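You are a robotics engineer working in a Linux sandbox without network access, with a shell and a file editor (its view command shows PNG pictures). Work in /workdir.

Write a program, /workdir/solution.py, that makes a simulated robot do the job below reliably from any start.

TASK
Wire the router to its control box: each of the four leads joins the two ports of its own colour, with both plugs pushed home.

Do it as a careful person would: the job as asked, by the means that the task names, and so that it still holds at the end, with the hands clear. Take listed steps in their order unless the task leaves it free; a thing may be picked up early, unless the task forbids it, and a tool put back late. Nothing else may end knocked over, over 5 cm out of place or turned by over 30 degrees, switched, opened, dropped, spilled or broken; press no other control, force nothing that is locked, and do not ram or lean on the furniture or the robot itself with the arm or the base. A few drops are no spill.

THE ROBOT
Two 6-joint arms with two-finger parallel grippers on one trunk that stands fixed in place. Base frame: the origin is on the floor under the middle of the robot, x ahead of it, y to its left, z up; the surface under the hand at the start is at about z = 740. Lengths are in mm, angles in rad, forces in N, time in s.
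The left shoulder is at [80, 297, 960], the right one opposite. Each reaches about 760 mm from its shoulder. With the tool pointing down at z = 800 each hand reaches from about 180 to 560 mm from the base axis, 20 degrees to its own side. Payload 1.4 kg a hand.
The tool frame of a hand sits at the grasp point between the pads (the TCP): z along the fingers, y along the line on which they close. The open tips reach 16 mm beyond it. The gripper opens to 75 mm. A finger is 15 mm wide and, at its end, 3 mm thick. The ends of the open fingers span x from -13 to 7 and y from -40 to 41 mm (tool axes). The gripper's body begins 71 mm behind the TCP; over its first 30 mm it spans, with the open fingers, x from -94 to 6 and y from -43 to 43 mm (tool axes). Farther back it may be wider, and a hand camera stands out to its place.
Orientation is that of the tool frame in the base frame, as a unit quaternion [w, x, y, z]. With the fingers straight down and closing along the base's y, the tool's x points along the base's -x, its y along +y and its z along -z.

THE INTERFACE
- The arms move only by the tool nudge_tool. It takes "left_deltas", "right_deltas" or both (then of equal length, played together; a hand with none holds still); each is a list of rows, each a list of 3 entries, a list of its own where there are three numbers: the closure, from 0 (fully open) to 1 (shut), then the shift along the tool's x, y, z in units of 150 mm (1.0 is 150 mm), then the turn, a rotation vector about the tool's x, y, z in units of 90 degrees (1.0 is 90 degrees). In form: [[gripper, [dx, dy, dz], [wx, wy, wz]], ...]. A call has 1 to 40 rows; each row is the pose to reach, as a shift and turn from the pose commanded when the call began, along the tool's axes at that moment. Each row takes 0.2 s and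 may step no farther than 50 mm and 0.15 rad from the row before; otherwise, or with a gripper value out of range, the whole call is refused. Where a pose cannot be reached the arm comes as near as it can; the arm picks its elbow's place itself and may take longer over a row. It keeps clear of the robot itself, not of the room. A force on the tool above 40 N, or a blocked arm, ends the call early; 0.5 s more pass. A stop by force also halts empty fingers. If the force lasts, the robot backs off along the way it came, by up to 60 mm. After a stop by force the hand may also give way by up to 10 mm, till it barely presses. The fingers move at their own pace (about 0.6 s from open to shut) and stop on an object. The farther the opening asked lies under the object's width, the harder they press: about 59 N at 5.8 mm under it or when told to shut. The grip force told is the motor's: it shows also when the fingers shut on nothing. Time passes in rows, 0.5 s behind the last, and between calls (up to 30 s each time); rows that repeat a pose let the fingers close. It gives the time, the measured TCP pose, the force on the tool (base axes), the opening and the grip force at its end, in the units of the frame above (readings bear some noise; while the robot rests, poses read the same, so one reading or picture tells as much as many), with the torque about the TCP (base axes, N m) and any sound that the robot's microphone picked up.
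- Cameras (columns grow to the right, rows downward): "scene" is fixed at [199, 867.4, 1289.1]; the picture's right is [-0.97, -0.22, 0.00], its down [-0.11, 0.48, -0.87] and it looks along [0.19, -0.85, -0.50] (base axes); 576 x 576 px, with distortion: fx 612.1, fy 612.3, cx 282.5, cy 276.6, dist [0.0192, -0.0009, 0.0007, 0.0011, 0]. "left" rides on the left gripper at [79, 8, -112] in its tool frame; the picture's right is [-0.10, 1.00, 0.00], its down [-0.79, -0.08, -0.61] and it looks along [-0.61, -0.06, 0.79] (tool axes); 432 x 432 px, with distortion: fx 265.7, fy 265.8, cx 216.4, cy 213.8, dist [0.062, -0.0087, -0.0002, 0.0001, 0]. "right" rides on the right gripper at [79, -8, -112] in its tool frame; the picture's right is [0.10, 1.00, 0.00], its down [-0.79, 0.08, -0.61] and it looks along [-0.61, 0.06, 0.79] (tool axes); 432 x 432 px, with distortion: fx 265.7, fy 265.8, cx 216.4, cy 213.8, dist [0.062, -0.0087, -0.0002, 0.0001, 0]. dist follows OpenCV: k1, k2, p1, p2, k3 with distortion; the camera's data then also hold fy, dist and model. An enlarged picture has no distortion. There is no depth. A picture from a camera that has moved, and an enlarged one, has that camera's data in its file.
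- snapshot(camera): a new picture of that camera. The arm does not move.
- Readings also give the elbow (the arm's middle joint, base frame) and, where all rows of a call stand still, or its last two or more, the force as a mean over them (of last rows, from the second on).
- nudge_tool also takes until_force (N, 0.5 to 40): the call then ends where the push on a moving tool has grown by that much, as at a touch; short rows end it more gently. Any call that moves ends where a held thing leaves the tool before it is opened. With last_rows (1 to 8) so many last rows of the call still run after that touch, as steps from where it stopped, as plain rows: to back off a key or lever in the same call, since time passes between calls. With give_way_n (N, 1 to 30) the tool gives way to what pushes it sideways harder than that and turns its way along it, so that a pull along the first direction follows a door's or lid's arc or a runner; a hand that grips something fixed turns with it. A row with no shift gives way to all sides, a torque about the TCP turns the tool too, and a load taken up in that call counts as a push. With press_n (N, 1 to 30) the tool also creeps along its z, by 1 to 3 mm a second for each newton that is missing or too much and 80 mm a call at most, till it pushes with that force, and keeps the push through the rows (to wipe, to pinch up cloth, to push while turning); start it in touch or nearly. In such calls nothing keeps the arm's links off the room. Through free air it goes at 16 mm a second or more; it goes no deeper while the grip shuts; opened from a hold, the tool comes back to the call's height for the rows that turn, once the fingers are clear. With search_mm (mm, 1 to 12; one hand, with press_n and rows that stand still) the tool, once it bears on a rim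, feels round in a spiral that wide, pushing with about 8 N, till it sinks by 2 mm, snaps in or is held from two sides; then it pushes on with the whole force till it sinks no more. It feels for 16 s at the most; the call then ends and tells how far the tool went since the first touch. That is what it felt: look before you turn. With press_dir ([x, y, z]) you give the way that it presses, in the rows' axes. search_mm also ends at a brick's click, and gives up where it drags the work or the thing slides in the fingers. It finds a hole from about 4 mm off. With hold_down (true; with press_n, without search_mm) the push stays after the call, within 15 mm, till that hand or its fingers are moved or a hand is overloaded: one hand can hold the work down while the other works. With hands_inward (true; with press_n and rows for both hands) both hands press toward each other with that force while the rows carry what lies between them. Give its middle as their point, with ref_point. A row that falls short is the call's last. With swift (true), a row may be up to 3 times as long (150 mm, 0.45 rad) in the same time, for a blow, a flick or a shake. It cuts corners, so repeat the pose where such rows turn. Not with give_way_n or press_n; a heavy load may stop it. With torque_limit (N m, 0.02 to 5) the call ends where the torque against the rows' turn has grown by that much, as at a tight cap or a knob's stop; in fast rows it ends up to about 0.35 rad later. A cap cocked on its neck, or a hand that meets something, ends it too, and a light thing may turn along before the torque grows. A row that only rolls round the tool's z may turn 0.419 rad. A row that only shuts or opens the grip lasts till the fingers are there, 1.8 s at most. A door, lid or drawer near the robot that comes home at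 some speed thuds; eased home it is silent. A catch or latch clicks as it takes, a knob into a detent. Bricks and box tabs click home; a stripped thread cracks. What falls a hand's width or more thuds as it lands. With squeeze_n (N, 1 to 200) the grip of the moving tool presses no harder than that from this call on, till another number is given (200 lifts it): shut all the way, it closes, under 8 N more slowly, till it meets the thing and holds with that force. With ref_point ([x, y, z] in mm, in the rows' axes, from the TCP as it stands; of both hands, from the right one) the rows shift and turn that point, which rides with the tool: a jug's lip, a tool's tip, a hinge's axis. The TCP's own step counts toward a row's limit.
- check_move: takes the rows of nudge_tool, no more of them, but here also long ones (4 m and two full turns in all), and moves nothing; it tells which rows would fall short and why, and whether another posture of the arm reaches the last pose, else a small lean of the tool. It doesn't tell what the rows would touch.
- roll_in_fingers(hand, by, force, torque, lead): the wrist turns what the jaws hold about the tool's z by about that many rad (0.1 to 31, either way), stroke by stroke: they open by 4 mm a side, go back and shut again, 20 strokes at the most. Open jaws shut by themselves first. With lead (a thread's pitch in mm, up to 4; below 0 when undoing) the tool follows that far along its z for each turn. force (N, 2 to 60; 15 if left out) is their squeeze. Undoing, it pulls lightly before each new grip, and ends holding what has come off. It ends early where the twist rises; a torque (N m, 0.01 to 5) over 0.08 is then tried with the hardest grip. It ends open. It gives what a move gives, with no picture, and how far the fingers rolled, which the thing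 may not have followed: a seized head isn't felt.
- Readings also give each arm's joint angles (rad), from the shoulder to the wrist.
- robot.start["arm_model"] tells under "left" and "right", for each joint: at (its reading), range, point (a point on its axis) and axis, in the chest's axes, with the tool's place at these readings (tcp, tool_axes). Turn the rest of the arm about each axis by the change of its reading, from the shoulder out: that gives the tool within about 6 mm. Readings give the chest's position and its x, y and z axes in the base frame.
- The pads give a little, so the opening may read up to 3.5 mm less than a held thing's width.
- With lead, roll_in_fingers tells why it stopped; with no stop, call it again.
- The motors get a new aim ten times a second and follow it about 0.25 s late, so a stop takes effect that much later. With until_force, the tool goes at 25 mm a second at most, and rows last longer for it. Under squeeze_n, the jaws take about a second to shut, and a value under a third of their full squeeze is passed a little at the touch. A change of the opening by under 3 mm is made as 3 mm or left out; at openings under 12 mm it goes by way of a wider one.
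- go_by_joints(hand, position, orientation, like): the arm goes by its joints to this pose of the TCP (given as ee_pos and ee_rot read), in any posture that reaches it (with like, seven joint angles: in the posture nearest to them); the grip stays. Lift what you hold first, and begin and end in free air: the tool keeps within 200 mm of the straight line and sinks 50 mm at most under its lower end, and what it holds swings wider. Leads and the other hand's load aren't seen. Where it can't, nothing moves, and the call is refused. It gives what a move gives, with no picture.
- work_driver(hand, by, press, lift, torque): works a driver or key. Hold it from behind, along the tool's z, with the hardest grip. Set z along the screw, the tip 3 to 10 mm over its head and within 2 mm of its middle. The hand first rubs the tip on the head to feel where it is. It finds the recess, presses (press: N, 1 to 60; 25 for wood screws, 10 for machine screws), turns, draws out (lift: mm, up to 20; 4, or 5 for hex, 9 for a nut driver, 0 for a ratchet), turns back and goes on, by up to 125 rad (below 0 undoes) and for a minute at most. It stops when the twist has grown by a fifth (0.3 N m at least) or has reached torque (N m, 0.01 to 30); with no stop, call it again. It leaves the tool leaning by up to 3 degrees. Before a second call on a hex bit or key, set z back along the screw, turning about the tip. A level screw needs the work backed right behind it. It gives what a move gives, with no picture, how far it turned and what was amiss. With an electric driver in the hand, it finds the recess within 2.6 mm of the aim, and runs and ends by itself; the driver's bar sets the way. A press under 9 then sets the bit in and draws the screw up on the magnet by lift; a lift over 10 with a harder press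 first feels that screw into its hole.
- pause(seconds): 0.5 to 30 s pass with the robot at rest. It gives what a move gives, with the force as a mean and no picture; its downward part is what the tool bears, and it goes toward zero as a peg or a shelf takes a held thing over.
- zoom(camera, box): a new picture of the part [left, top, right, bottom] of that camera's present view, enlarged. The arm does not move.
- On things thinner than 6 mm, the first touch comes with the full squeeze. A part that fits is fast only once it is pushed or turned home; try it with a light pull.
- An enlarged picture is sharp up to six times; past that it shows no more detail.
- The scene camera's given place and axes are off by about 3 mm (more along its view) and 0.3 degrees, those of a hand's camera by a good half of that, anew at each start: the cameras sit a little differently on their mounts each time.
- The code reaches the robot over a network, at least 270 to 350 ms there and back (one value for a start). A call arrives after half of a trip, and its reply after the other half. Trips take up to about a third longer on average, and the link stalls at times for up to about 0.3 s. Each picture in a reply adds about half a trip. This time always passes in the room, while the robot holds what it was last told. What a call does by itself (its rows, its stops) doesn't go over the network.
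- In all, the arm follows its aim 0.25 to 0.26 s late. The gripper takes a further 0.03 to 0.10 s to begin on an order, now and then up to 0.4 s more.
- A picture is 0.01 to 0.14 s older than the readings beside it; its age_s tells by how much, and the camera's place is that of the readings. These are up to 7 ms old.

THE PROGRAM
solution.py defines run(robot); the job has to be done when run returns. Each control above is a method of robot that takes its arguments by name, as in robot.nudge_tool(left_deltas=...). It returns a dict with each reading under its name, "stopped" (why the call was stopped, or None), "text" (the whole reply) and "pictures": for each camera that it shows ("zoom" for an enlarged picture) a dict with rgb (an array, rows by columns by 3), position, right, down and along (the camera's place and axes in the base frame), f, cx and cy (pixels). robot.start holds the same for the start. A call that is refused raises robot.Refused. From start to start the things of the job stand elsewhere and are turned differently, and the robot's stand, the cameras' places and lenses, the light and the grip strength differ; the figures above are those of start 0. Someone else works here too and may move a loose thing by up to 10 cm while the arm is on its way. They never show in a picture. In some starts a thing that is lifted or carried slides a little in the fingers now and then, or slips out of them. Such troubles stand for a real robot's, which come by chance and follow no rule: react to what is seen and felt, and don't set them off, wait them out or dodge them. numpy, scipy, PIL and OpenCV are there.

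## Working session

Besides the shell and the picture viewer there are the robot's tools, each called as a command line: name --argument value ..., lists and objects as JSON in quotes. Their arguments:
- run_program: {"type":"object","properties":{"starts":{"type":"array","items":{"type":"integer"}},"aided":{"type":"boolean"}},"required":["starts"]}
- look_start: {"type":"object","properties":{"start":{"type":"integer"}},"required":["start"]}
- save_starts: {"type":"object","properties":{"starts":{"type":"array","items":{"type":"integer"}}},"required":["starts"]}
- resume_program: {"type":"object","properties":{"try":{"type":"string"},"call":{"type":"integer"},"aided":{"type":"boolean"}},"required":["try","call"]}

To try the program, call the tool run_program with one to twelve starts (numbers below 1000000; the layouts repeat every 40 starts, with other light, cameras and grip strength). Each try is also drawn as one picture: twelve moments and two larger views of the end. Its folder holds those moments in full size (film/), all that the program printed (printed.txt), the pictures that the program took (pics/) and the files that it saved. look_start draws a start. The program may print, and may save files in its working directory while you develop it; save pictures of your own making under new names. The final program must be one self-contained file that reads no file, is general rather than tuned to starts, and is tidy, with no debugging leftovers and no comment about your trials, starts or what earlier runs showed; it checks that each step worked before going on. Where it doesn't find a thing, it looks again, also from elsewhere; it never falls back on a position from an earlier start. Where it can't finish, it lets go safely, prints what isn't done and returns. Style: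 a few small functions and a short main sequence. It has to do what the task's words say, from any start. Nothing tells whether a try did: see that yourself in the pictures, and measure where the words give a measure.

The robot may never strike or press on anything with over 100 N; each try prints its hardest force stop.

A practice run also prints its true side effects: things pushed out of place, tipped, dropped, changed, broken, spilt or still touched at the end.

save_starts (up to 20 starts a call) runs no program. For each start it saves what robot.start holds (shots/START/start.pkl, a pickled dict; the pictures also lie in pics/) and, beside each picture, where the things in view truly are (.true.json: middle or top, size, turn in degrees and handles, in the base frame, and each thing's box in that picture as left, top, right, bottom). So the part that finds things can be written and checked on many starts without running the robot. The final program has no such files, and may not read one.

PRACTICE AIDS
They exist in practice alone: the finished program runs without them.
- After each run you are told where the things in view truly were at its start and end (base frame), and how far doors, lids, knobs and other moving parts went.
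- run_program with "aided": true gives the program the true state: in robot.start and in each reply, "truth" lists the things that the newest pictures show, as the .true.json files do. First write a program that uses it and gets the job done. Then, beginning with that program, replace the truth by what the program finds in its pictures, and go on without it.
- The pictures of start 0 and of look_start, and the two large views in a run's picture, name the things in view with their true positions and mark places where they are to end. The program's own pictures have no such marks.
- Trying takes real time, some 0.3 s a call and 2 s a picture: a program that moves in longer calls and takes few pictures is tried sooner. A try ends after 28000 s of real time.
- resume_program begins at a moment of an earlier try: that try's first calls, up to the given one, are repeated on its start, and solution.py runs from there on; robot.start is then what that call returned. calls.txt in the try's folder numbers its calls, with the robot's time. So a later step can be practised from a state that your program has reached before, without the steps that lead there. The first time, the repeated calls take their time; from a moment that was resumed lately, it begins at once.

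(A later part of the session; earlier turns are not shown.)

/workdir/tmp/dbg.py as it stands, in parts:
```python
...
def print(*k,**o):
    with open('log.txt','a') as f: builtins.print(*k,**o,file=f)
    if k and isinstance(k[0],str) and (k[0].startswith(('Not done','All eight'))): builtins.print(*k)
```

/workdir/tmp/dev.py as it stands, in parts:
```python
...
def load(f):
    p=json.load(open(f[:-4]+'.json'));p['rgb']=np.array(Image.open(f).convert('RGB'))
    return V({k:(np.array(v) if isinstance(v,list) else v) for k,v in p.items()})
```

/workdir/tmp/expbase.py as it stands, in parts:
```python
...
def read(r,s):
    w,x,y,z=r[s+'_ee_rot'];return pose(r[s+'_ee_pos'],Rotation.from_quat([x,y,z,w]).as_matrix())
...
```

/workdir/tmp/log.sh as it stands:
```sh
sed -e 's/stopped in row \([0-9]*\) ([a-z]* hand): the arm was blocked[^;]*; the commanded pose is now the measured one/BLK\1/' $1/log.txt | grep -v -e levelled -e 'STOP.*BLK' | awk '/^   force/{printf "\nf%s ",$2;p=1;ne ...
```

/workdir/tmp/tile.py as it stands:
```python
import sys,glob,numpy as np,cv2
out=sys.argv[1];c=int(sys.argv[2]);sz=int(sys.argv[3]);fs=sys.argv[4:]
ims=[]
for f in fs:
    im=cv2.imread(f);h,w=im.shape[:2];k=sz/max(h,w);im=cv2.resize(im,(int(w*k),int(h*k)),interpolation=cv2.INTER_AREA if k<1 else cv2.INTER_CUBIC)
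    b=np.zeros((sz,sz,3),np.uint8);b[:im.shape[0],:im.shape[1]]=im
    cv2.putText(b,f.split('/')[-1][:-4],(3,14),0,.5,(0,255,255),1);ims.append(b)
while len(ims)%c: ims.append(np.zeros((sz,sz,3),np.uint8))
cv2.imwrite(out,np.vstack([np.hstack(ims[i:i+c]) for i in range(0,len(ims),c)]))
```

run_program --starts '[0,1,2,3,4,5]'

```text
start 0: the program ran to its end; ended at 669 s after 427 calls; force stops 0; side effects: none; picture: runs/015_start0/film.png
truly, at the start (base frame, mm): yellow lead middle [353.0, 66.0, 744.0]; yellow plug middle [346.0, 326.0, 748.0], turned 3.0 degrees; yellow plug middle [347.0, -193.0, 748.0], turned 178.0 degrees; red lead middle [365.0, 166.0, 744.0]; red plug middle [347.0, 423.0, 748.0], turned 2.0 degrees; red plug middle [372.0, -92.0, 748.0], turned 178.0 degrees; green lead middle [412.0, 136.0, 743.0]; green plug middle [412.0, 398.0, 748.0], turned 0.0 degrees; green plug middle [414.0, -126.0, 748.0], turned -180.0 degrees; blue lead middle [488.0, 168.0, 743.0]; blue plug middle [494.0, 429.0, 748.0], turned -1.0 degrees; blue plug middle [484.0, -93.0, 748.0], turned 179.0 degrees; side slat middle [460.0, -406.0, 763.0], turned 0.0 degrees; side slat middle [460.0, -368.0, 763.0], turned 0.0 degrees; side slat middle [460.0, -330.0, 763.0], turned 0.0 degrees; short divider middle [480.0, -275.0, 789.0], turned 0.0 degrees
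truly, at the end (base frame, mm): yellow lead middle [445.0, 115.0, 773.0]; yellow plug middle [523.0, 323.0, 785.0], turned -89.0 degrees; yellow plug middle [523.0, -89.0, 785.0], turned -91.0 degrees; red lead middle [396.0, 167.0, 761.0]; red plug middle [523.0, 277.0, 785.0], turned -90.0 degrees; red plug middle [523.0, 49.0, 785.0], turned -91.0 degrees; green lead middle [404.0, 96.0, 758.0]; green plug middle [525.0, 231.0, 785.0], turned -90.0 degrees; green plug middle [525.0, -43.0, 785.0], turned -90.0 degrees; blue lead middle [429.0, 184.0, 757.0]; blue plug middle [524.0, 369.0, 784.0], turned -89.0 degrees; blue plug middle [524.0, 3.0, 785.0], turned -90.0 degrees; handle bar middle [362.0, -590.0, 749.0], turned -90.0 degrees; side slat middle [460.0, -406.0, 763.0], turned 0.0 degrees; side slat middle [460.0, -368.0, 763.0], turned 0.0 degrees; side slat middle [460.0, -330.0, 763.0], turned 0.0 degrees
All eight plugs are home.

start 1: the program ran to its end; ended at 1186 s after 685 calls; force stops 11, the hardest at 53 N; side effects: none; picture: runs/015_start1/film.png
truly, at the start (base frame, mm): yellow lead middle [290.0, 98.0, 743.0]; yellow plug middle [291.0, 357.0, 748.0], turned 0.0 degrees; yellow plug middle [290.0, -162.0, 748.0], turned 180.0 degrees; red lead middle [328.0, 78.0, 743.0]; red plug middle [335.0, 338.0, 748.0], turned -1.0 degrees; red plug middle [323.0, -181.0, 748.0], turned 179.0 degrees; green lead middle [391.0, 171.0, 743.0]; green plug middle [407.0, 432.0, 748.0], turned -3.0 degrees; green plug middle [377.0, -91.0, 748.0], turned 177.0 degrees; blue lead middle [454.0, 119.0, 743.0]; blue plug middle [462.0, 380.0, 748.0], turned -1.0 degrees; blue plug middle [449.0, -143.0, 748.0],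 turned 179.0 degrees; short divider middle [430.0, -229.0, 789.0], turned 0.0 degrees; short divider middle [430.0, -275.0, 789.0], turned 0.0 degrees; side slat middle [410.0, -330.0, 763.0], turned 0.0 degrees; side slat middle [410.0, -368.0, 763.0], turned 0.0 degrees
truly, at the end (base frame, mm): yellow lead middle [393.0, 116.0, 776.0]; yellow plug middle [473.0, 323.0, 785.0], turned -90.0 degrees; yellow plug middle [472.0, -88.0, 785.0], turned -93.0 degrees; red lead middle [347.0, 166.0, 759.0]; red plug middle [473.0, 277.0, 785.0], turned -90.0 degrees; red plug middle [473.0, 49.0, 785.0], turned -90.0 degrees; green lead middle [355.0, 99.0, 759.0]; green plug middle [475.0, 231.0, 785.0], turned -90.0 degrees; green plug middle [475.0, -43.0, 785.0], turned -91.0 degrees; blue lead middle [377.0, 186.0, 758.0]; blue plug middle [474.0, 369.0, 785.0], turned -90.0 degrees; blue plug middle [474.0, 4.0, 785.0], turned -91.0 degrees; side slat middle [410.0, -406.0, 763.0], turned 0.0 degrees; handle bar middle [312.0, -590.0, 749.0], turned -90.0 degrees; side slat middle [410.0, -368.0, 763.0], turned 0.0 degrees; side slat middle [410.0, -330.0, 763.0], turned 0.0 degrees
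All eight plugs are home.

start 2: the program ran to its end; ended at 1205 s after 706 calls; force stops 9, the hardest at 45 N; side effects: none; picture: runs/015_start2/film.png
truly, at the start (base frame, mm): yellow lead middle [287.0, 131.0, 743.0]; yellow plug middle [282.0, 391.0, 748.0], turned 0.0 degrees; yellow plug middle [318.0, -125.0, 748.0], turned -165.0 degrees; red lead middle [305.0, 29.0, 743.0]; red plug middle [326.0, 288.0, 748.0], turned -5.0 degrees; red plug middle [283.0, -230.0, 748.0], turned 175.0 degrees; green lead middle [361.0, 98.0, 743.0]; green plug middle [358.0, 360.0, 748.0], turned 1.0 degrees; green plug middle [366.0, -163.0, 748.0], turned -179.0 degrees; blue lead middle [444.0, 68.0, 743.0]; blue plug middle [462.0, 329.0, 748.0], turned -4.0 degrees; blue plug middle [429.0, -193.0, 748.0], turned 176.0 degrees; short divider middle [430.0, -279.0, 789.0], turned 0.0 degrees; short divider middle [430.0, -325.0, 789.0], turned 0.0 degrees; side slat middle [410.0, -380.0, 763.0], turned 0.0 degrees; side slat middle [410.0, -418.0, 763.0], turned 0.0 degrees
truly, at the end (base frame, mm): yellow lead middle [394.0, 65.0, 773.0]; yellow plug middle [473.0, 272.0, 785.0], turned -89.0 degrees; yellow plug middle [473.0, -139.0, 785.0], turned -90.0 degrees; red lead middle [347.0, 112.0, 760.0]; red plug middle [473.0, 227.0, 784.0], turned -90.0 degrees; red plug middle [473.0, -1.0, 785.0], turned -90.0 degrees; green lead middle [355.0, 43.0, 758.0]; green plug middle [475.0, 181.0, 785.0], turned -90.0 degrees; green plug middle [475.0, -93.0, 785.0], turned -90.0 degrees; blue lead middle [380.0, 134.0, 757.0]; blue plug middle [474.0, 319.0, 784.0], turned -90.0 degrees; blue plug middle [473.0, -46.0,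 785.0], turned -93.0 degrees; side slat middle [410.0, -456.0, 763.0], turned 0.0 degrees; side slat middle [410.0, -418.0, 763.0], turned 0.0 degrees; side slat middle [410.0, -380.0, 763.0], turned 0.0 degrees; short divider middle [430.0, -325.0, 789.0], turned 0.0 degrees
All eight plugs are home.

start 3: the program ran to its end; ended at 1662 s after 925 calls; force stops 1, the hardest at 40 N; side effects: none; picture: runs/015_start3/film.png
truly, at the start (base frame, mm): yellow lead middle [371.0, 83.0, 744.0]; yellow plug middle [319.0, 334.0, 748.0], turned 18.0 degrees; yellow plug middle [372.0, -173.0, 748.0], turned -179.0 degrees; red lead middle [377.0, 242.0, 744.0]; red plug middle [365.0, 501.0, 748.0], turned -1.0 degrees; red plug middle [445.0, 0.0, 751.0], turned -146.0 degrees; green lead middle [442.0, 191.0, 743.0]; green plug middle [451.0, 453.0, 748.0], turned -2.0 degrees; green plug middle [435.0, -71.0, 748.0], turned 178.0 degrees; blue lead middle [517.0, 130.0, 743.0]; blue plug middle [505.0, 391.0, 748.0], turned 3.0 degrees; blue plug middle [531.0, -131.0, 748.0], turned -177.0 degrees; side slat middle [460.0, -356.0, 763.0], turned 0.0 degrees; side slat middle [460.0, -318.0, 763.0], turned 0.0 degrees; side slat middle [460.0, -280.0, 763.0], turned 0.0 degrees; handle bar middle [362.0, -540.0, 749.0], turned -90.0 degrees
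truly, at the end (base frame, mm): yellow lead middle [349.0, 281.0, 712.0]; yellow plug middle [266.0, 256.0, 509.0], turned 71.0 degrees; yellow plug middle [523.0, 372.0, 785.0], turned -88.0 degrees; red lead middle [434.0, 256.0, 771.0]; red plug middle [523.0, 327.0, 785.0], turned -91.0 degrees; red plug middle [522.0, 101.0, 785.0], turned -94.0 degrees; green lead middle [407.0, 130.0, 760.0]; green plug middle [525.0, 281.0, 785.0], turned -91.0 degrees; green plug middle [525.0, 7.0, 785.0], turned -90.0 degrees; blue lead middle [431.0, 233.0, 757.0]; blue plug middle [524.0, 420.0, 785.0], turned -92.0 degrees; blue plug middle [524.0, 53.0, 784.0], turned -90.0 degrees; handle bar middle [362.0, -540.0, 749.0], turned -90.0 degrees; side slat middle [460.0, -356.0, 763.0], turned 0.0 degrees; side slat middle [460.0, -318.0, 763.0], turned 0.0 degrees; side slat middle [460.0, -280.0, 763.0], turned 0.0 degrees
Not done: yellow plug at the right box

start 4: the program ran to its end; ended at 1204 s after 705 calls; force stops 1, the hardest at 40 N; side effects: none; picture: runs/015_start4/film.png
truly, at the start (base frame, mm): yellow lead middle [341.0, -11.0, 743.0]; yellow plug middle [333.0, 249.0, 748.0], turned 2.0 degrees; yellow plug middle [350.0, -270.0, 748.0], turned -178.0 degrees; red lead middle [394.0, -24.0, 743.0]; red plug middle [391.0, 236.0, 748.0], turned 1.0 degrees; red plug middle [397.0, -283.0, 748.0], turned -179.0 degrees; green lead middle [439.0, 19.0, 743.0]; green plug middle [431.0, 281.0, 748.0], turned 2.0 degrees; green plug middle [449.0, -243.0, 748.0], turned -178.0 degrees; blue lead middle [514.0, -60.0, 743.0]; blue plug middle [505.0, 201.0, 748.0], turned 2.0 degrees; blue plug middle [526.0, -322.0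, 748.0], turned -178.0 degrees; short divider middle [480.0, -379.0, 789.0], turned 0.0 degrees; short divider middle [480.0, -425.0, 789.0], turned 0.0 degrees; side slat middle [460.0, -480.0, 763.0], turned 0.0 degrees
truly, at the end (base frame, mm): yellow lead middle [389.0, -17.0, 758.0]; yellow plug middle [522.0, 172.0, 785.0], turned -87.0 degrees; yellow plug middle [338.0, -259.0, 748.0], turned -152.0 degrees; red lead middle [397.0, 15.0, 757.0]; red plug middle [523.0, 127.0, 785.0], turned -90.0 degrees; red plug middle [521.0, -102.0, 782.0], turned -87.0 degrees; green lead middle [404.0, -54.0, 758.0]; green plug middle [525.0, 81.0, 785.0], turned -90.0 degrees; green plug middle [525.0, -193.0, 784.0], turned -90.0 degrees; blue lead middle [488.0, 36.0, 771.0]; blue plug middle [524.0, 219.0, 785.0], turned -89.0 degrees; blue plug middle [524.0, -146.0, 785.0], turned -92.0 degrees; short divider middle [480.0, -425.0, 789.0], turned 0.0 degrees; side slat middle [460.0, -480.0, 763.0], turned 0.0 degrees; short divider middle [480.0, -379.0, 789.0], turned 0.0 degrees; side slat middle [460.0, -518.0, 763.0], turned 0.0 degrees
Not done: yellow plug at the right box

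start 5: the program ran to its end; ended at 1230 s after 778 calls; force stops 0; side effects: none; picture: runs/015_start5/film.png
truly, at the start (base frame, mm): yellow lead middle [330.0, 32.0, 746.0]; yellow plug middle [382.0, 286.0, 758.0], turned -16.0 degrees; yellow plug middle [314.0, -226.0, 748.0], turned -177.0 degrees; red lead middle [321.0, 104.0, 744.0]; red plug middle [299.0, 361.0, 748.0], turned 6.0 degrees; red plug middle [319.0, -152.0, 748.0], turned -178.0 degrees; green lead middle [375.0, 63.0, 743.0]; green plug middle [379.0, 325.0, 748.0], turned 0.0 degrees; green plug middle [372.0, -199.0, 748.0], turned 179.0 degrees; blue lead middle [424.0, 33.0, 743.0]; blue plug middle [424.0, 294.0, 748.0], turned 0.0 degrees; blue plug middle [427.0, -229.0, 748.0], turned -180.0 degrees; short divider middle [430.0, -279.0, 789.0], turned 0.0 degrees; short divider middle [430.0, -325.0, 789.0], turned 0.0 degrees; side slat middle [410.0, -380.0, 763.0], turned 0.0 degrees
truly, at the end (base frame, mm): yellow lead middle [393.0, 65.0, 766.0]; yellow plug middle [473.0, 273.0, 785.0], turned -89.0 degrees; yellow plug middle [473.0, -138.0, 785.0], turned -91.0 degrees; red lead middle [364.0, 142.0, 763.0]; red plug middle [473.0, 227.0, 785.0], turned -91.0 degrees; red plug middle [473.0, -1.0, 785.0], turned -91.0 degrees; green lead middle [362.0, 50.0, 758.0]; green plug middle [475.0, 181.0, 785.0], turned -90.0 degrees; green plug middle [475.0, -93.0, 785.0], turned -90.0 degrees; blue lead middle [399.0, 137.0, 761.0]; blue plug middle [473.0, 318.0, 785.0], turned -88.0 degrees; blue plug middle [474.0, -46.0, 785.0], turned -92.0 degrees; side slat middle [410.0, -456.0, 763.0], turned 0.0 degrees; side slat middle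 [410.0, -418.0, 763.0], turned 0.0 degrees; side slat middle [410.0, -380.0, 763.0], turned 0.0 degrees; short divider middle [430.0, -325.0, 789.0], turned 0.0 degrees
All eight plugs are home.
```

```bash
cd /workdir; for k in 0 1 2 3 4 5; do echo "--- $k"; grep -e 'box:' -e REFUSED -e PANEL -e SYNC runs/015_start$k/log.txt | cut -c1-170; done; sh tmp/log.sh runs/015_start0 | head -70
```

```text
--- 0
29s l SYNC moved [-1.3  0.4 -3.3  0.   0.  -0. ] [  7.7  -5.6  11.5 -15.2  13.8   8.4] F [4. 0. 4.] w 75.0  
268s l SYNC moved [ 3.1  2.3 -1.5 -0.3  0.5 -0. ] [ -0.6  17.  -23.7  16.5   8.2 -12.9] F [-5. -4. -5.] w 30.0  
414s l SYNC moved [ 0.6  1.   2.9  0.3  0.3 -0.1] [  0.3  21.6 -29.1  24.2  12.3  -2.1] F [-6. -4. -4.] w 29.9  
586s l SYNC moved [ 2.4 -2.7  0.2 -0.1 -0.1 -0.1] [  4.3  25.7 -24.3  19.5 -15.7 -10.1] F [-8.  8. -1.] w 74.4  
648s l SYNC moved [-1.   4.2  2.3 -0.  -0.1  0.2] [ -8.5  -8.5 -19.9  17.9  -8.6 -12.1] F [-1. -2. -4.] w 30.0  
--- 1
blue plug, left box: the fingers did not shut flat on the plug
86s l SYNC moved [ 1.1 -1.1  3.3 -0.  -0.3 -0.5] [ 10.5  -1.8 -23.5  17.8   7.4  -1.7] F [-1.  1. -4.] w 29.9  
blue plug, left box: the hand met something
125s l SYNC moved [ 0.7 -2.5  4.1  0.1 -0.4 -0.8] [ 11.7  -9.8 -20.7  17.3   4.    6.4] F [ 0.  1. -4.] w 42.9  
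blue plug, left box: the hand met something
163s l SYNC moved [-1.3 -2.6  4.3  0.2 -0.5 -0.9] [  5.   -9.6 -21.   16.5   2.    0. ] F [-0.  2. -3.] w 42.9  
blue plug, left box: the hand met something
201s l SYNC moved [ 1.1  0.3  5.9  0.4 -0.3 -0.1] [ -2.2   8.1 -17.3  13.5  -4.8  -4.7] F [-5. -3. -4.] w 42.9  
442s l SYNC moved [ 4.8  1.1  2.5 -0.1  0.5 -0.8] [ -5.2   7.1 -19.3  11.1 -13.1 -16.3] F [-4. -3. -5.] w 29.6  
524s r SYNC moved [ 0.6  0.6  3.8  0.2 -0.1 -0.1] [  3.4   8.1 -15.8  11.1   0.5   3.6] F [-3. -6. -4.] w 74.8  
692s r SYNC moved [-0.1  0.2  3.1  0.2 -0.1  0. ] [  6.6  10.2 -14.6   8.9   3.7   4.7] F [-2. -7. -5.] w 74.8  
blue plug, left box: the plug is not clearly seen in the fingers
blue plug, left box: the fingers did not shut flat on the plug
999s l SYNC moved [-3.6  0.4 -0.2 -0.1  0.1 -0. ] [ -5.1 -21.3   7.3  -1.6  -5.7  -7.7] F [ 6.  1. -2.] w 16.8  
1165s l SYNC moved [ 0.5  0.4  4.1  0.1 -0.2  0.1] [  6.5  14.3 -22.5  19.6  12.    9.2] F [-3.  0. -5.] w 29.9  
1178s r SYNC moved [ 1.4  2.4  5.2  0.6 -0.2 -0. ] [  3.9  14.1 -19.3  14.9   2.4   4.8] F [-3. -6. -4.] w 74.8  
--- 2
blue plug, left box: the fingers did not shut flat on the plug
blue plug, left box: the fingers did not shut flat on the plug
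128s l SYNC moved [ 3.7 -2.1 20.3 -0.3  1.1 -1. ] [ -2.9  11.2 -22.6  36.8 -12.4  -7.7] F [-3. -1. -4.] w 30.3  
blue plug, left box: the fingers did not shut flat on the plug
173s l SYNC moved [ 0.5 -1.2  8.9 -0.1 -0.5 -0.4] [  4.1  10.5 -21.1  22.2  -7.6 -10.2] F [-2.  2. -4.] w 29.9  
blue plug, left box: the fingers did not shut flat on the plug
216s l SYNC moved [ 1.4  0.7  6.6  0.3 -0.3 -0.1] [  0.    9.6 -15.9  15.8  -6.5  -4.5] F [-4. -4. -3.] w 30.3  
373s l SYNC moved [ 3.   1.8  0.  -0.2  0.7 -0.2] [  2.8  16.2 -22.5  19.5  10.4  -7.7] F [-5. -2. -5.] w 29.9  
453s r SYNC moved [ 4.  -1.9  0.8  0.3  0.4  0.5] [  2.9  14.2 -19.9  13.6   7.5 -11.3] F [-6.  4. -4.] w 29.9  
828s l SYNC moved [ 2.6  0.1  2.2 -0.  -0.4 -0.2] [ -4.   17.4 -20.9  -7.9 -10.9 -11.1] F [-6. -1. -0.] w 74.5  
blue plug, left box: the fingers did not shut flat on the plug
862s l SYNC moved [ 3.5 -5.8  6.1  0.3  0.   1.4] [  9.2  11.  -19.6  19.4  19.5  22.5] F [-2.  3. -4.] w 30.6  
blue plug, left box: the hand met something
blue plug, left box: the hand met something
blue plug, left box: the plug is not clearly seen in the fingers
980s r SYNC moved [ 1.2  1.2  6.4  0.5 -0.3 -0. ] [  0.4  10.2 -16.6  10.6  -0.2  -2.5] F [-4. -5. -4.] w 75.1  
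blue plug, left box: the hand met something
blue plug, left box: the plug is not clearly seen in the fingers
blue plug, left box: the fingers did not shut flat on the plug
1111s l SYNC moved [ 0.9 -2.4  4.2  0.1 -0.5  0. ] [ 12.8   9.3 -19.3  14.3  18.9  15.8] F [-2.  3. -4.] w 31.3  
1124s l SYNC moved [ 2.2  0.8  2.3  0.1 -0.4 -0. ] [ -3.   21.3 -19.9  16.4 -16.  -10.8] F [-8. -5. -0.] w 74.8  
1185s l SYNC moved [-1.  -0.3  3.7 -0.1 -0.  -0. ] [  4.9   5.2 -16.   16.8   9.7   9.4] F [-2.  3. -4.] w 29.9  
--- 3
148s l SYNC moved [ 2.3 -1.8  2.4 -0.2 -0.2  0.1] [  2.6  25.9 -23.3  18.6 -11.9 -11.7] F [-11.   7.  -2.] w 74.5  
218s l SYNC moved [ 1.9  0.3  5.9  0.2 -0.4 -0.5] [ -0.7  10.3 -20.3  18.5  -6.9 -12.2] F [-3. -2. -5.] w 29.9  
green plug, left box: the fingers did not shut flat on the plug
344s l SYNC moved [ 2.8  2.3  1.2  0.   0.6 -0.2] [  2.9  17.7 -22.1  16.7  16.8  -3.9] F [-6. -4. -5.] w 29.9  
green plug, right box: the plug is not clearly seen within reach
green plug, right box: the plug is not clearly seen within reach
green plug, right box: the plug is not clearly seen within reach
green plug, right box: the plug is not clearly seen within reach
513s r SYNC moved [ 0.7  2.   4.6  0.7 -0.4 -0.1] [  5.8  18.2 -24.4  18.5   8.3   8. ] F [-2. -8. -5.] w 75.0  
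red plug, right box: the fingers did not shut flat on the plug
554s l SYNC moved [ -7.7  -0.2 -21.9  -1.3   1.7   0.5] [ -6.9 -32.2  18.9 -35.3 -14.  -11.8] F [6. 4. 2.] w 29.9  
559s r SYNC moved [-2.3  0.9  3.3  0.1  0.   0.1] [  8.2   3.8 -22.7  17.7   7.5   4.2] F [-1. -7. -4.] w 75.0  
red plug, right box: the fingers did not shut flat on the plug
red plug, right box: the plug is not clearly seen in the fingers
683s l SYNC moved [-1.   0.2 -4.2  0.3  0.4 -0.1] [  3.5  19.4 -20.3 -19.8  -6.2  -7.5] F [-6.  7. -0.] w 75.0  
772s l SYNC moved [ 2.9 -0.4  3.3 -0.3 -0.6  0.3] [ -1.4   9.1 -20.8  -5.4   6.7   2.1] F [-3.  1. -4.] w 75.0  
882s l SYNC moved [-1.3  1.   3.8  0.4  0.4  0. ] [ -0.3  17.4 -26.5  22.3  15.   -0.8] F [-6. -4. -5.] w 29.9  
887s r SYNC moved [ 0.3  0.6  5.1  0.3 -0.1  0.1] [  1.1   4.  -11.7   9.6  -0.5   4.3] F [-2. -7. -5.] w 75.0  
yellow plug, right box: no loose plug was seen
yellow plug, right box: no loose plug was seen
yellow plug, right box: no loose plug was seen
yellow plug, right box: no loose plug was seen
yellow plug, right box: no loose plug was seen
1273s r SYNC moved [ 2.1 -0.5  2.6 -0.2 -0.2  0.1] [ -0.4  20.2 -23.   16.9   8.8   1.4] F [-5.  4. -5.] w 75.0  
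yellow plug, right box: no loose plug was seen
yellow plug, right box: no loose plug was seen
yellow plug, right box: no loose plug was seen
yellow plug, right box: no loose plug was seen
1499s r SYNC moved [ 1.2  2.6  3.9  0.8 -0.2 -0.1] [  4.7  37.3 -44.8  33.4  15.9   9.7] F [ -4. -13.  -6.] w 75.0  
yellow plug, right box: no loose plug was seen
yellow plug, right box: no loose plug was seen
yellow plug, right box: no loose plug was seen
1644s l SYNC moved [ 2.1  0.2  2.2  0.1 -0.4 -0.1] [ -3.    8.2 -22.1  17.2 -12.7 -13.1] F [-3. -2. -4.] w 75.0  
--- 4
7s r SYNC moved [ 2.  -1.1  2.  -0.3 -0.5  0.1] [ -2.2  17.4 -19.    0.8 -13.6  -3. ] F [-5.  4. -4.] w 75.0  
270s l SYNC moved [ 3.3  1.7 -0.3 -0.3  0.4 -0.4] [  3.7  15.3 -19.8  13.3  10.4  -6.7] F [-4. -3. -4.] w 29.9  
496s r SYNC moved [ 1.1 -0.9 -4.9  0.6  0.8  0.4] [ -6.8  11.8  -6.9  -6.7   4.3 -14.5] F [-4.  3. -3.] w 29.9  
667s r SYNC moved [ 0.7 -1.  -3.7  0.4  0.5  0.7] [-4.2 14.6 -2.9 -1.9 -0.7 -7.9] F [-3.  3. -2.] w 29.8  
yellow plug, right box: the panel is not clearly seen
yellow plug, right box: the plug is not clearly seen within reach
yellow plug, right box: the plug is not clearly seen within reach
yellow plug, right box: the plug is not clearly seen within reach
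yellow plug, right box: the plug is not clearly seen within reach
yellow plug, right box: the plug is not clearly seen within reach
yellow plug, right box: the plug is not clearly seen within reach
yellow plug, right box: the plug is not clearly seen within reach
yellow plug, right box: the plug is not clearly seen within reach
yellow plug, right box: the plug is not clearly seen within reach
yellow plug, right box: the plug is not clearly seen within reach
yellow plug, right box: the plug is not clearly seen within reach
--- 5
12s l SYNC moved [ 1.9 -1.3  3.6 -0.5 -0.5  0. ] [  4.3  12.7 -23.4  -0.8  12.3   7.4] F [-3.  4. -5.] w 75.1  
yellow plug, left box: the plug is not clearly seen within reach
yellow plug, left box: the plug is not clearly seen within reach
yellow plug, left box: the plug is not clearly seen within reach
yellow plug, left box: the plug is not clearly seen within reach
492s l SYNC moved [ 4.8  2.3  3.5  0.4  0.5 -0.6] [  4.3  18.5 -24.9  21.4  11.3  -8.2] F [-6. -3. -4.] w 30.0  
572s r SYNC moved [ 3.3 -3.   3.3  0.2  0.6  0.5] [ -1.2  15.7 -20.7  16.6  13.6 -11.8] F [-4.  4. -4.] w 29.7  
659s l SYNC moved [ 4.5  3.1  2.  -0.1  0.6 -0.1] [  5.5  16.7 -20.9  17.4  15.   -7.1] F [-7. -3. -4.] w 29.7  
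760s r SYNC moved [ 2.4 -1.7  0.6 -0.   0.   0.1] [ -7.8  15.6 -20.8   7.8 -15.2 -11.8] F [-5.  4. -5.] w 75.1  
yellow plug, left box: the plug does not go in

[1] panel blue 0.94 (543.7 298.7 785.0 | 0.0 -0.3 0.1)
[2] panel red 0.9 (537.7 -21.3 785.0 | -0.0 0.4 -1.0)
29s l SYNC moved [-1.3  0.4 -3.3  0.   0.  -0. ] [  7.7  -5.6  11.5 -15.2  13.8   8.4] F [4. 0. 4.] w 75.0  
[3] panel blue 1.0 (541.1 298.7 785.0 | 0.0 -0.2 -0.0)
===== blue left 0
[4] panel blue 1.0 (541.1 298.2 785.0 | 0.0 -0.2 -0.2)
[5] plug blue 0.99 (499.7 444.8 744.0 | 2.4 -0.6 89.3)
costs {'left': 8, 'right': 'x'}
[6] plug blue 1.0 (492.9 451.9 746.5 | 0.2 -1.1 88.5)
[7] plug blue 0.24 (554.4 402.8 742.5 | -0.3 0.3 -119.4)
[8] plug blue 1.0 (492.9 451.8 746.6 | 0.2 -1.1 88.5)
53s l down 45 swing -8 [ 3.   3.4  3.9  0.5 -0.7 -0.1] F [ 2. -2.  3.] w 34.0  
[9] plug blue 1.0 (492.9 448.8 747.3 | 0.6 -1.8 88.7)
56s l down 16 swing -8 [ 2.7  0.5  4.2  0.2 -0.7  0.1] F [0. 1. 2.] w 34.0  
[10] plug blue 0.98 (493.9 445.3 747.8 | 0.5 -2.2 88.7)
60s l down 0 swing -8 [ 6.2 -2.   2.  -0.6 -1.1 -0.1] F [ 1. -2.  6.] w 33.9  
66s l shut F [-4.  1.  3.] w 17.1  
[11] held 0.61 (0.5 0.9 1.0 | -0.8 2.5 0.8)
[12] [13] held 0.66 (-0.4 1.1 1.3 | -0.6 3.0 1.2)
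[14] 78s l tip (-21.6 3.6 -3.0 | 0.1 -1.2 0.5) 0.32 F [-6.  1.  2.] w 17.1  
[15] 80s l tip (-12.5 0.3 -0.8 | 0.3 -1.0 0.1) 0.34 F [-8.  1.  1.] w 17.1  
[16] 82s l tip (-7.5 1.1 -1.2 | 0.1 -0.3 -0.1) 0.35 F [-8.  0.  2.] w 17.1  
[17] 84s l tip (-3.5 -0.9 0.2 | -0.1 -0.5 -0.0) 0.37 F [-7. -0.  1.] w 17.1  
[18] 86s l tip (-3.3 -1.0 0.2 | -0.1 -0.5 -0.0) 0.37 F [-8.  0.  1.] w 17.1  
[19] 88s l tip (-1.0 0.2 0.4 | 0.1 -0.3 0.1) 0.38 F [-8. -1.  2.] w 17.1  
[20] 90s l tip (1.8 0.6 -0.3 | 0.1 0.0 0.1) 0.39 F [-7. -0.  1.] w 17.1  
[21] 92s l tip (2.2 0.6 -0.3 | 0.0 0.2 0.2) 0.39 F [-8. -0.  1.] w 17.1  
f10 [22] 95s l tip (7.3 0.2 -0.2 | 0.4 -0.4 0.1) 0.40 F [-15.   0.  -1.] w 17.1  
f19 [23] 99s l tip (9.5 0.2 -0.3 | 0.5 -0.6 -0.0) 0.42 F [-0.  0.  1.] w 17.1 BLK8 
f25 [24] 103s l tip (13.3 0.3 -0.1 | 0.4 -1.6 0.1) 0.43 F [ 2. -0. -0.] w 17.1 BLK17 snap
===== blue right 0
[25] panel red 1.0 (532.8 -20.8 785.0 | 0.0 0.5 -1.1)
[26] plug blue 0.94 (483.6 -86.5 744.2 | -2.5 -0.3 -76.5)
costs {'left': 10, 'right': 8}
[27] plug blue 0.72 (490.1 -80.3 748.1 | 2.5 -0.5 -76.9)
[28] plug blue 0 (483.6 -86.5 748.0 | 0.0 0.0 -76.5)
131s r down 45 swing 8 [ 0.6  0.4  7.5  0.3 -0.5  0. ] F [ 0. -1.  2.] w 33.5  
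[29] plug blue 0.99 (486.1 -78.0 748.5 | 2.2 0.8 -76.2)
134s r down 16 swing 8 [ 1.6 -0.2  3.4  0.2 -0.2 -0.1] F [ 7.  6. -3.] w 33.5  
[30] plug blue 0.95 (485.9 -78.7 750.4 | 2.5 0.9 -76.1)
137s r down 0 swing 8 [-0.3  0.3  4.9 -0.1 -0.3  0.1] F [-0.  1.  2.] w 33.5  
143s r shut F [-9. -8.  1.] w 16.8  
[31] held 0.65 (2.3 -1.7 -0.2 | 0.3 0.2 -1.0)
[32] [33] held 0.66 (2.6 -1.7 -0.4 | 0.2 0.4 -1.1)
[34] 155s r tip (-22.1 1.3 -3.2 | -0.1 -1.1 -0.2) 0.44 F [-6. -6.  1.] w 16.7  
[35] 157s r tip (-12.2 -0.3 -0.4 | 0.8 -1.2 0.5) 0.49 F [-7. -4.  2.] w 16.7  
[36] 159s r tip (-8.9 0.3 0.1 | 0.4 -0.6 0.6) 0.50 F [-8. -5.  0.] w 16.7  
[37] 161s r tip (-5.8 0.8 0.4 | 0.2 -0.4 0.5) 0.53 F [-8. -7.  1.] w 16.7  
[38] 163s r tip (-4.7 1.1 -0.6 | 0.1 -0.1 0.3) 0.53 F [-9. -7.  1.] w 16.7  
[39] 165s r tip (-1.7 -0.7 0.2 | 0.1 -0.1 0.1) 0.55 F [-9. -6.  1.] w 16.7  
[40] 167s r tip (-1.1 -0.6 -0.1 | 0.1 0.1 -0.0) 0.55 F [-9. -7.  2.] w 16.7  
[41] 169s r tip (-0.6 -0.4 0.1 | 0.2 0.0 -0.3) 0.55 F [-7. -6.  1.] w 16.7  
[42] 171s r tip (1.7 -0.4 -0.2 | 0.2 -0.2 -0.0) 0.56 F [-8. -6.  0.] w 16.7  
f8 [43] 174s r tip (4.5 -0.5 -0.2 | 0.1 -0.3 0.0) 0.59 F [-14.  -5.   0.] w 16.7  
f10 [44] 176s r tip (7.3 -0.4 -0.1 | 0.3 -0.7 0.2) 0.59 F [-15.  -4.  -0.] w 16.7  
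f19 [45] 178s r tip (13.2 -0.4 -0.0 | 0.2 -1.0 -0.1) 0.64 F [-26.  -6.  -1.] w 16.7  snap
===== green left 0
[46] blue 0.49 0.3; panel blue 0.97 (541.0 297.5 785.0 | -0.0 -0.2 -0.1)
[47] plug green 1.0 (414.8 411.9 746.0 | -0.2 -0.6 90.7)
costs {'left': 0, 'right': 'x'}
[48] plug green 1.0 (409.5 420.9 746.6 | 0.5 -3.6 89.9)
[49] plug green 1.0 (409.5 420.8 746.6 | 0.5 -3.6 89.9)
208s l down 45 swing 0 [ 2.5  2.8  3.9  0.2 -0.9  0.2] F [0. 1. 3.] w 31.1  
[50] plug green 0.96 (410.7 415.7 747.9 | 1.0 -3.3 89.7)
211s l down 16 swing 0 [ 3.8  0.7  3.  -0.2 -0.6  0.3] F [1. 1. 3.] w 31.1  
[51] plug green 0.87 (411.1 414.2 747.8 | 0.7 -2.8 89.6)
215s l down 0 swing 0 [ 5.9 -0.1  2.  -0.3 -1.3  0.2] F [ 0. -2.  5.] w 31.0  
221s l shut F [ 2. -2.  5.] w 15.0  
[52] held 0.71 (1.5 0.8 1.3 | 0.1 0.7 0.1)
```

```bash
cd /workdir; sh tmp/log.sh runs/015_start1 | sed -n 5,48p | cut -c1-150; cd runs/015_start1;  python3 ../../tmp/tile.py ../../tmp/t.png 4 350 pics/$(ls pics | grep left.png | sed -n 3p) d005.jpg d006.jpg d008.jpg d009.jpg d010.jpg d011.jpg d012.jpg
```

```text
===== blue left 0
[4] panel blue 1.0 (489.7 316.3 785.0 | 0.0 -0.0 4.0)
[5] plug blue 1.0 (458.9 410.0 745.2 | 3.0 0.5 92.1)
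costs {'left': 79, 'right': 'x'}
[6] plug blue 0.51 (472.4 403.4 748.0 | -2.8 -0.7 92.0)
[7] plug blue 0.39 (473.6 364.5 748.8 | 3.7 0.8 -88.0)
[8] plug blue 0.44 (528.1 462.0 750.7 | -1.7 -2.8 94.5)
[9] plug blue 0 (458.9 410.0 748.0 | 0.0 0.0 92.1)
58s l down 45 swing 0 [ 1.4  1.9  4.2  0.3 -0.9  0.1] F [0. 2. 3.] w 30.7  
[10] plug blue 0.97 (469.0 397.8 748.5 | -3.6 0.1 91.4)
62s l down 16 swing 0 [ 9.5 -0.4 -1.6 -0.4 -2.4  0.2] F [-1.  1.  7.] w 30.4  
[11] plug blue 0.98 (468.4 397.7 748.1 | -3.5 -0.1 91.7)
69s l down 0 swing 0 [ 12.4   0.  -12.2  -0.2  -2.7   0.2] F [-5.  0. 14.] w 30.2  
75s l STOP F [-2. -1.  3.] w 0.0 stopped in row 1 (left hand): the force on the tool passed its limit at 40 N (the readings are from after the stop); 
75s l shut F [-2. -1.  3.] w 0.0 stopped in row 1 (left hand): the force on the tool passed its limit at 40 N (the readings are from after the stop); 
blue plug, left box: the fingers did not shut flat on the plug
===== blue left 1
86s l SYNC moved [ 1.1 -1.1  3.3 -0.  -0.3 -0.5] [ 10.5  -1.8 -23.5  17.8   7.4  -1.7] F [-1.  1. -4.] w 29.9  
[12] panel blue 1.0 (489.8 314.1 785.0 | 0.0 0.0 3.7)
[13] plug blue 1.0 (475.0 410.5 744.8 | 1.9 -0.4 87.5)
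costs {'left': 152, 'right': 'x'}
[14] plug blue 0.63 (488.9 404.1 747.8 | -3.2 -1.1 86.8)
[15] plug blue 0.3 (529.2 461.7 758.5 | 0.3 -1.5 94.0)
[16] plug blue 0.45 (533.9 410.2 754.2 | 1.5 3.3 -85.4)
[17] plug blue 0 (475.0 410.5 748.0 | 0.0 0.0 87.5)
104s l down 45 swing -38 [15.9 -3.6 -2.9 -1.4 -3.9 -0.1] F [-4. -3. 14.] w 42.6  
[18] plug blue 1.0 (487.1 397.9 748.2 | -3.0 0.6 87.3)
112s l down 16 swing -38 [ 16.2  -7.4 -28.1  -2.4  -2.9  -0.1] F [-18.  -4.  27.] w 42.0  
113s l STOP F [-2. -1.  4.] w 42.9 stopped in row 3 (left hand): the force on the tool passed its limit at 46 N (the readings are from after the stop)
116s l STOP F [-2. -2.  5.] w 42.9 stopped in row 3 (left hand): the force on the tool passed its limit at 46 N (the readings are from after the stop)
[19] plug blue 1.0 (485.4 397.7 749.8 | -2.7 0.2 87.1)
120s l STOP F [-3. -1.  7.] w 42.9 stopped in row 9 (left hand): the force on the tool passed its limit at 41 N (the readings are from after the stop)
blue plug, left box: the hand met something
===== blue left 2
125s l SYNC moved [ 0.7 -2.5  4.1  0.1 -0.4 -0.8] [ 11.7  -9.8 -20.7  17.3   4.    6.4] F [ 0.  1. -4.] w 42.9  
[20] panel blue 1.0 (489.3 315.0 785.0 | -0.0 0.1 3.9)
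[21] plug blue 1.0 (474.1 411.3 744.8 | 1.8 -0.3 87.5)
costs {'left': 152, 'right': 'x'}
[22] plug blue 0.62 (489.4 404.3 748.2 | -3.2 -1.0 86.8)
[23] plug blue 0.44 (526.2 457.3 751.2 | -1.9 -2.2 94.2)
[24] plug blue 0.45 (534.3 410.4 754.8 | 1.9 2.9 -85.6)
[25] plug blue 0 (474.1 411.3 748.0 | 0.0 0.0 87.5)
142s l down 45 swing -38 [ 13.8  -6.8 -14.9  -3.   -3.5  -0.4] F [-6. -4. 19.] w 42.3  
147s l STOP F [-4. -2.  7.] w 42.6 stopped in row 3 (left hand): the force on the tool passed its limit at 48 N (the readings are from after the stop)
```

View /workdir/tmp/t.png

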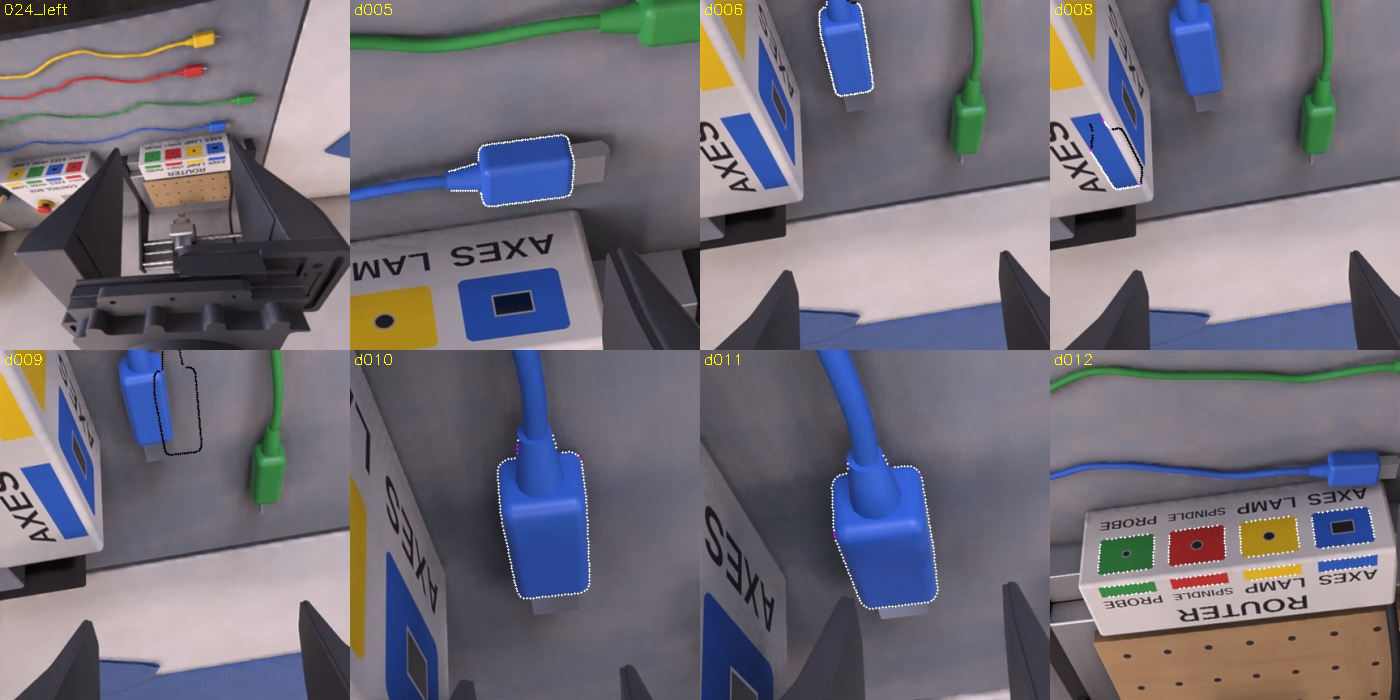

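```bash
cd /workdir; cat > tmp/d1.py <<'E'
exec(open('/workdir/tmp/dev.py').read())
def truth(k):
    th={}
    for f in glob.glob(f'/workdir/shots/{k}/pics/*.true.json'):
        for t in json.load(open(f))['things']: th[(t['name'],tuple(t['centre']))]=t
    return list(th.values())
for k in range(40):
    th=truth(k)
    dv=sorted([t['centre'] for t in th if 'divider' in t['name']],key=lambda c:-c[1]) 
    sl=sorted([t['centre'] for t in th if 'slat' in t['name']],key=lambda c:-c[1])
    face=dv[0][0]+60 if dv else sl[0][0]+80
    y0=[round(dv[0][1])] if dv else []
    y0+=[round(sl[0][1])] if sl else []
    pl=[t for t in th if 'plug' in t['name']]
    s=''
    for t in sorted(pl,key=lambda t:(-t['centre'][1]>-100,-t['centre'][0])):
        c=t['centre'];odd=abs((t['yaw']+90)%180-90)>12 or c[2]>749
        if face-c[0]<60 or odd or face-c[0]>215: s+=' %s(%d,%d%s%s)'%(t['name'][0],face-c[0],c[1],',%d°'%t['yaw'] if odd else '',',z%d'%c[2] if c[2]>749 else '')
    print(k,int(face),y0,len(pl),s)
E
python3 tmp/d1.py
```

```text
0 540 [-275, -330] 8  b(46,429) b(56,-93)
1 490 [-229, -330] 8  b(28,380) b(41,-143)
2 490 [-279, -380] 8  b(28,329) y(172,-125,-165°)
3 540 [-280] 8  b(35,391) y(221,334,18°) b(9,-131) r(95,0,-146°,z751)
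4 540 [-379, -480] 8  b(35,201) b(14,-322)
5 490 [-279, -380] 8  y(108,286,-16°,z758)
6 490 [-279, -380] 8  b(54,318) b(41,-205)
7 490 [-225, -280] 8  b(29,501) b(45,-21)
8 490 [-329, -430] 8  b(30,326) b(39,-197)
9 540 [-329, -430] 8  b(57,304) b(27,-218) g(182,-265,162°)
10 540 [-279, -380] 8  b(2,396) b(53,-124)
11 490 [-275, -330] 8  b(31,-145)
12 490 [-325, -380] 8  b(57,325) b(30,-197) r(113,-114,-162°)
13 490 [-279, -380] 8  y(200,279,25°)
14 540 [-275, -330] 8  b(43,401) b(59,-122)
15 540 [-329, -430] 8  b(40,240)
16 490 [-279, -380] 8  b(53,379) b(29,-144)
17 540 [-179, -280] 8  b(41,-112)
18 490 [-179, -280] 8  b(22,505) b(33,-17)
19 490 [-279, -380] 8  b(58,314)
20 490 [-229, -330] 8  b(36,431) b(29,-92)
21 490 [-279, -380] 8  g(39,-223)
22 540 [-229, -330] 8  b(42,-70)
23 490 [-329, -430] 8  b(41,262) b(33,-261)
24 490 [-325, -380] 8  b(47,340) y(171,298,-13°) b(27,-182)
25 490 [-279, -380] 8  r(41,-118) b(45,-192)
26 490 [-279, -380] 8  b(3,405) b(41,-117)
27 490 [-379, -480] 8  b(27,262) b(35,-261)
28 540 [-379, -480] 8  b(38,286) b(50,-237)
29 490 [-279, -380] 8  b(53,-190)
30 540 [-179, -280] 8  b(58,445) y(218,334) b(42,-78)
31 490 [-379, -480] 8  b(50,260) b(51,-263)
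32 490 [-329] 8  b(28,258) b(35,-265)
33 490 [-179, -280] 8  g(19,470) b(48,389) b(26,-131)
34 540 [-279, -380] 8  b(56,341) b(22,-181)
35 490 [-325, -380] 8  b(26,399) b(49,-124)
36 490 [-279, -380] 8  b(57,361) b(24,-161)
37 490 [-329, -430] 8  b(57,256) y(218,174) b(22,-265) r(158,-233,-161°)
38 490 [-229, -330] 8  b(47,435) b(57,-88)
39 540 [-179, -280] 8  b(28,504) b(29,-19)
```

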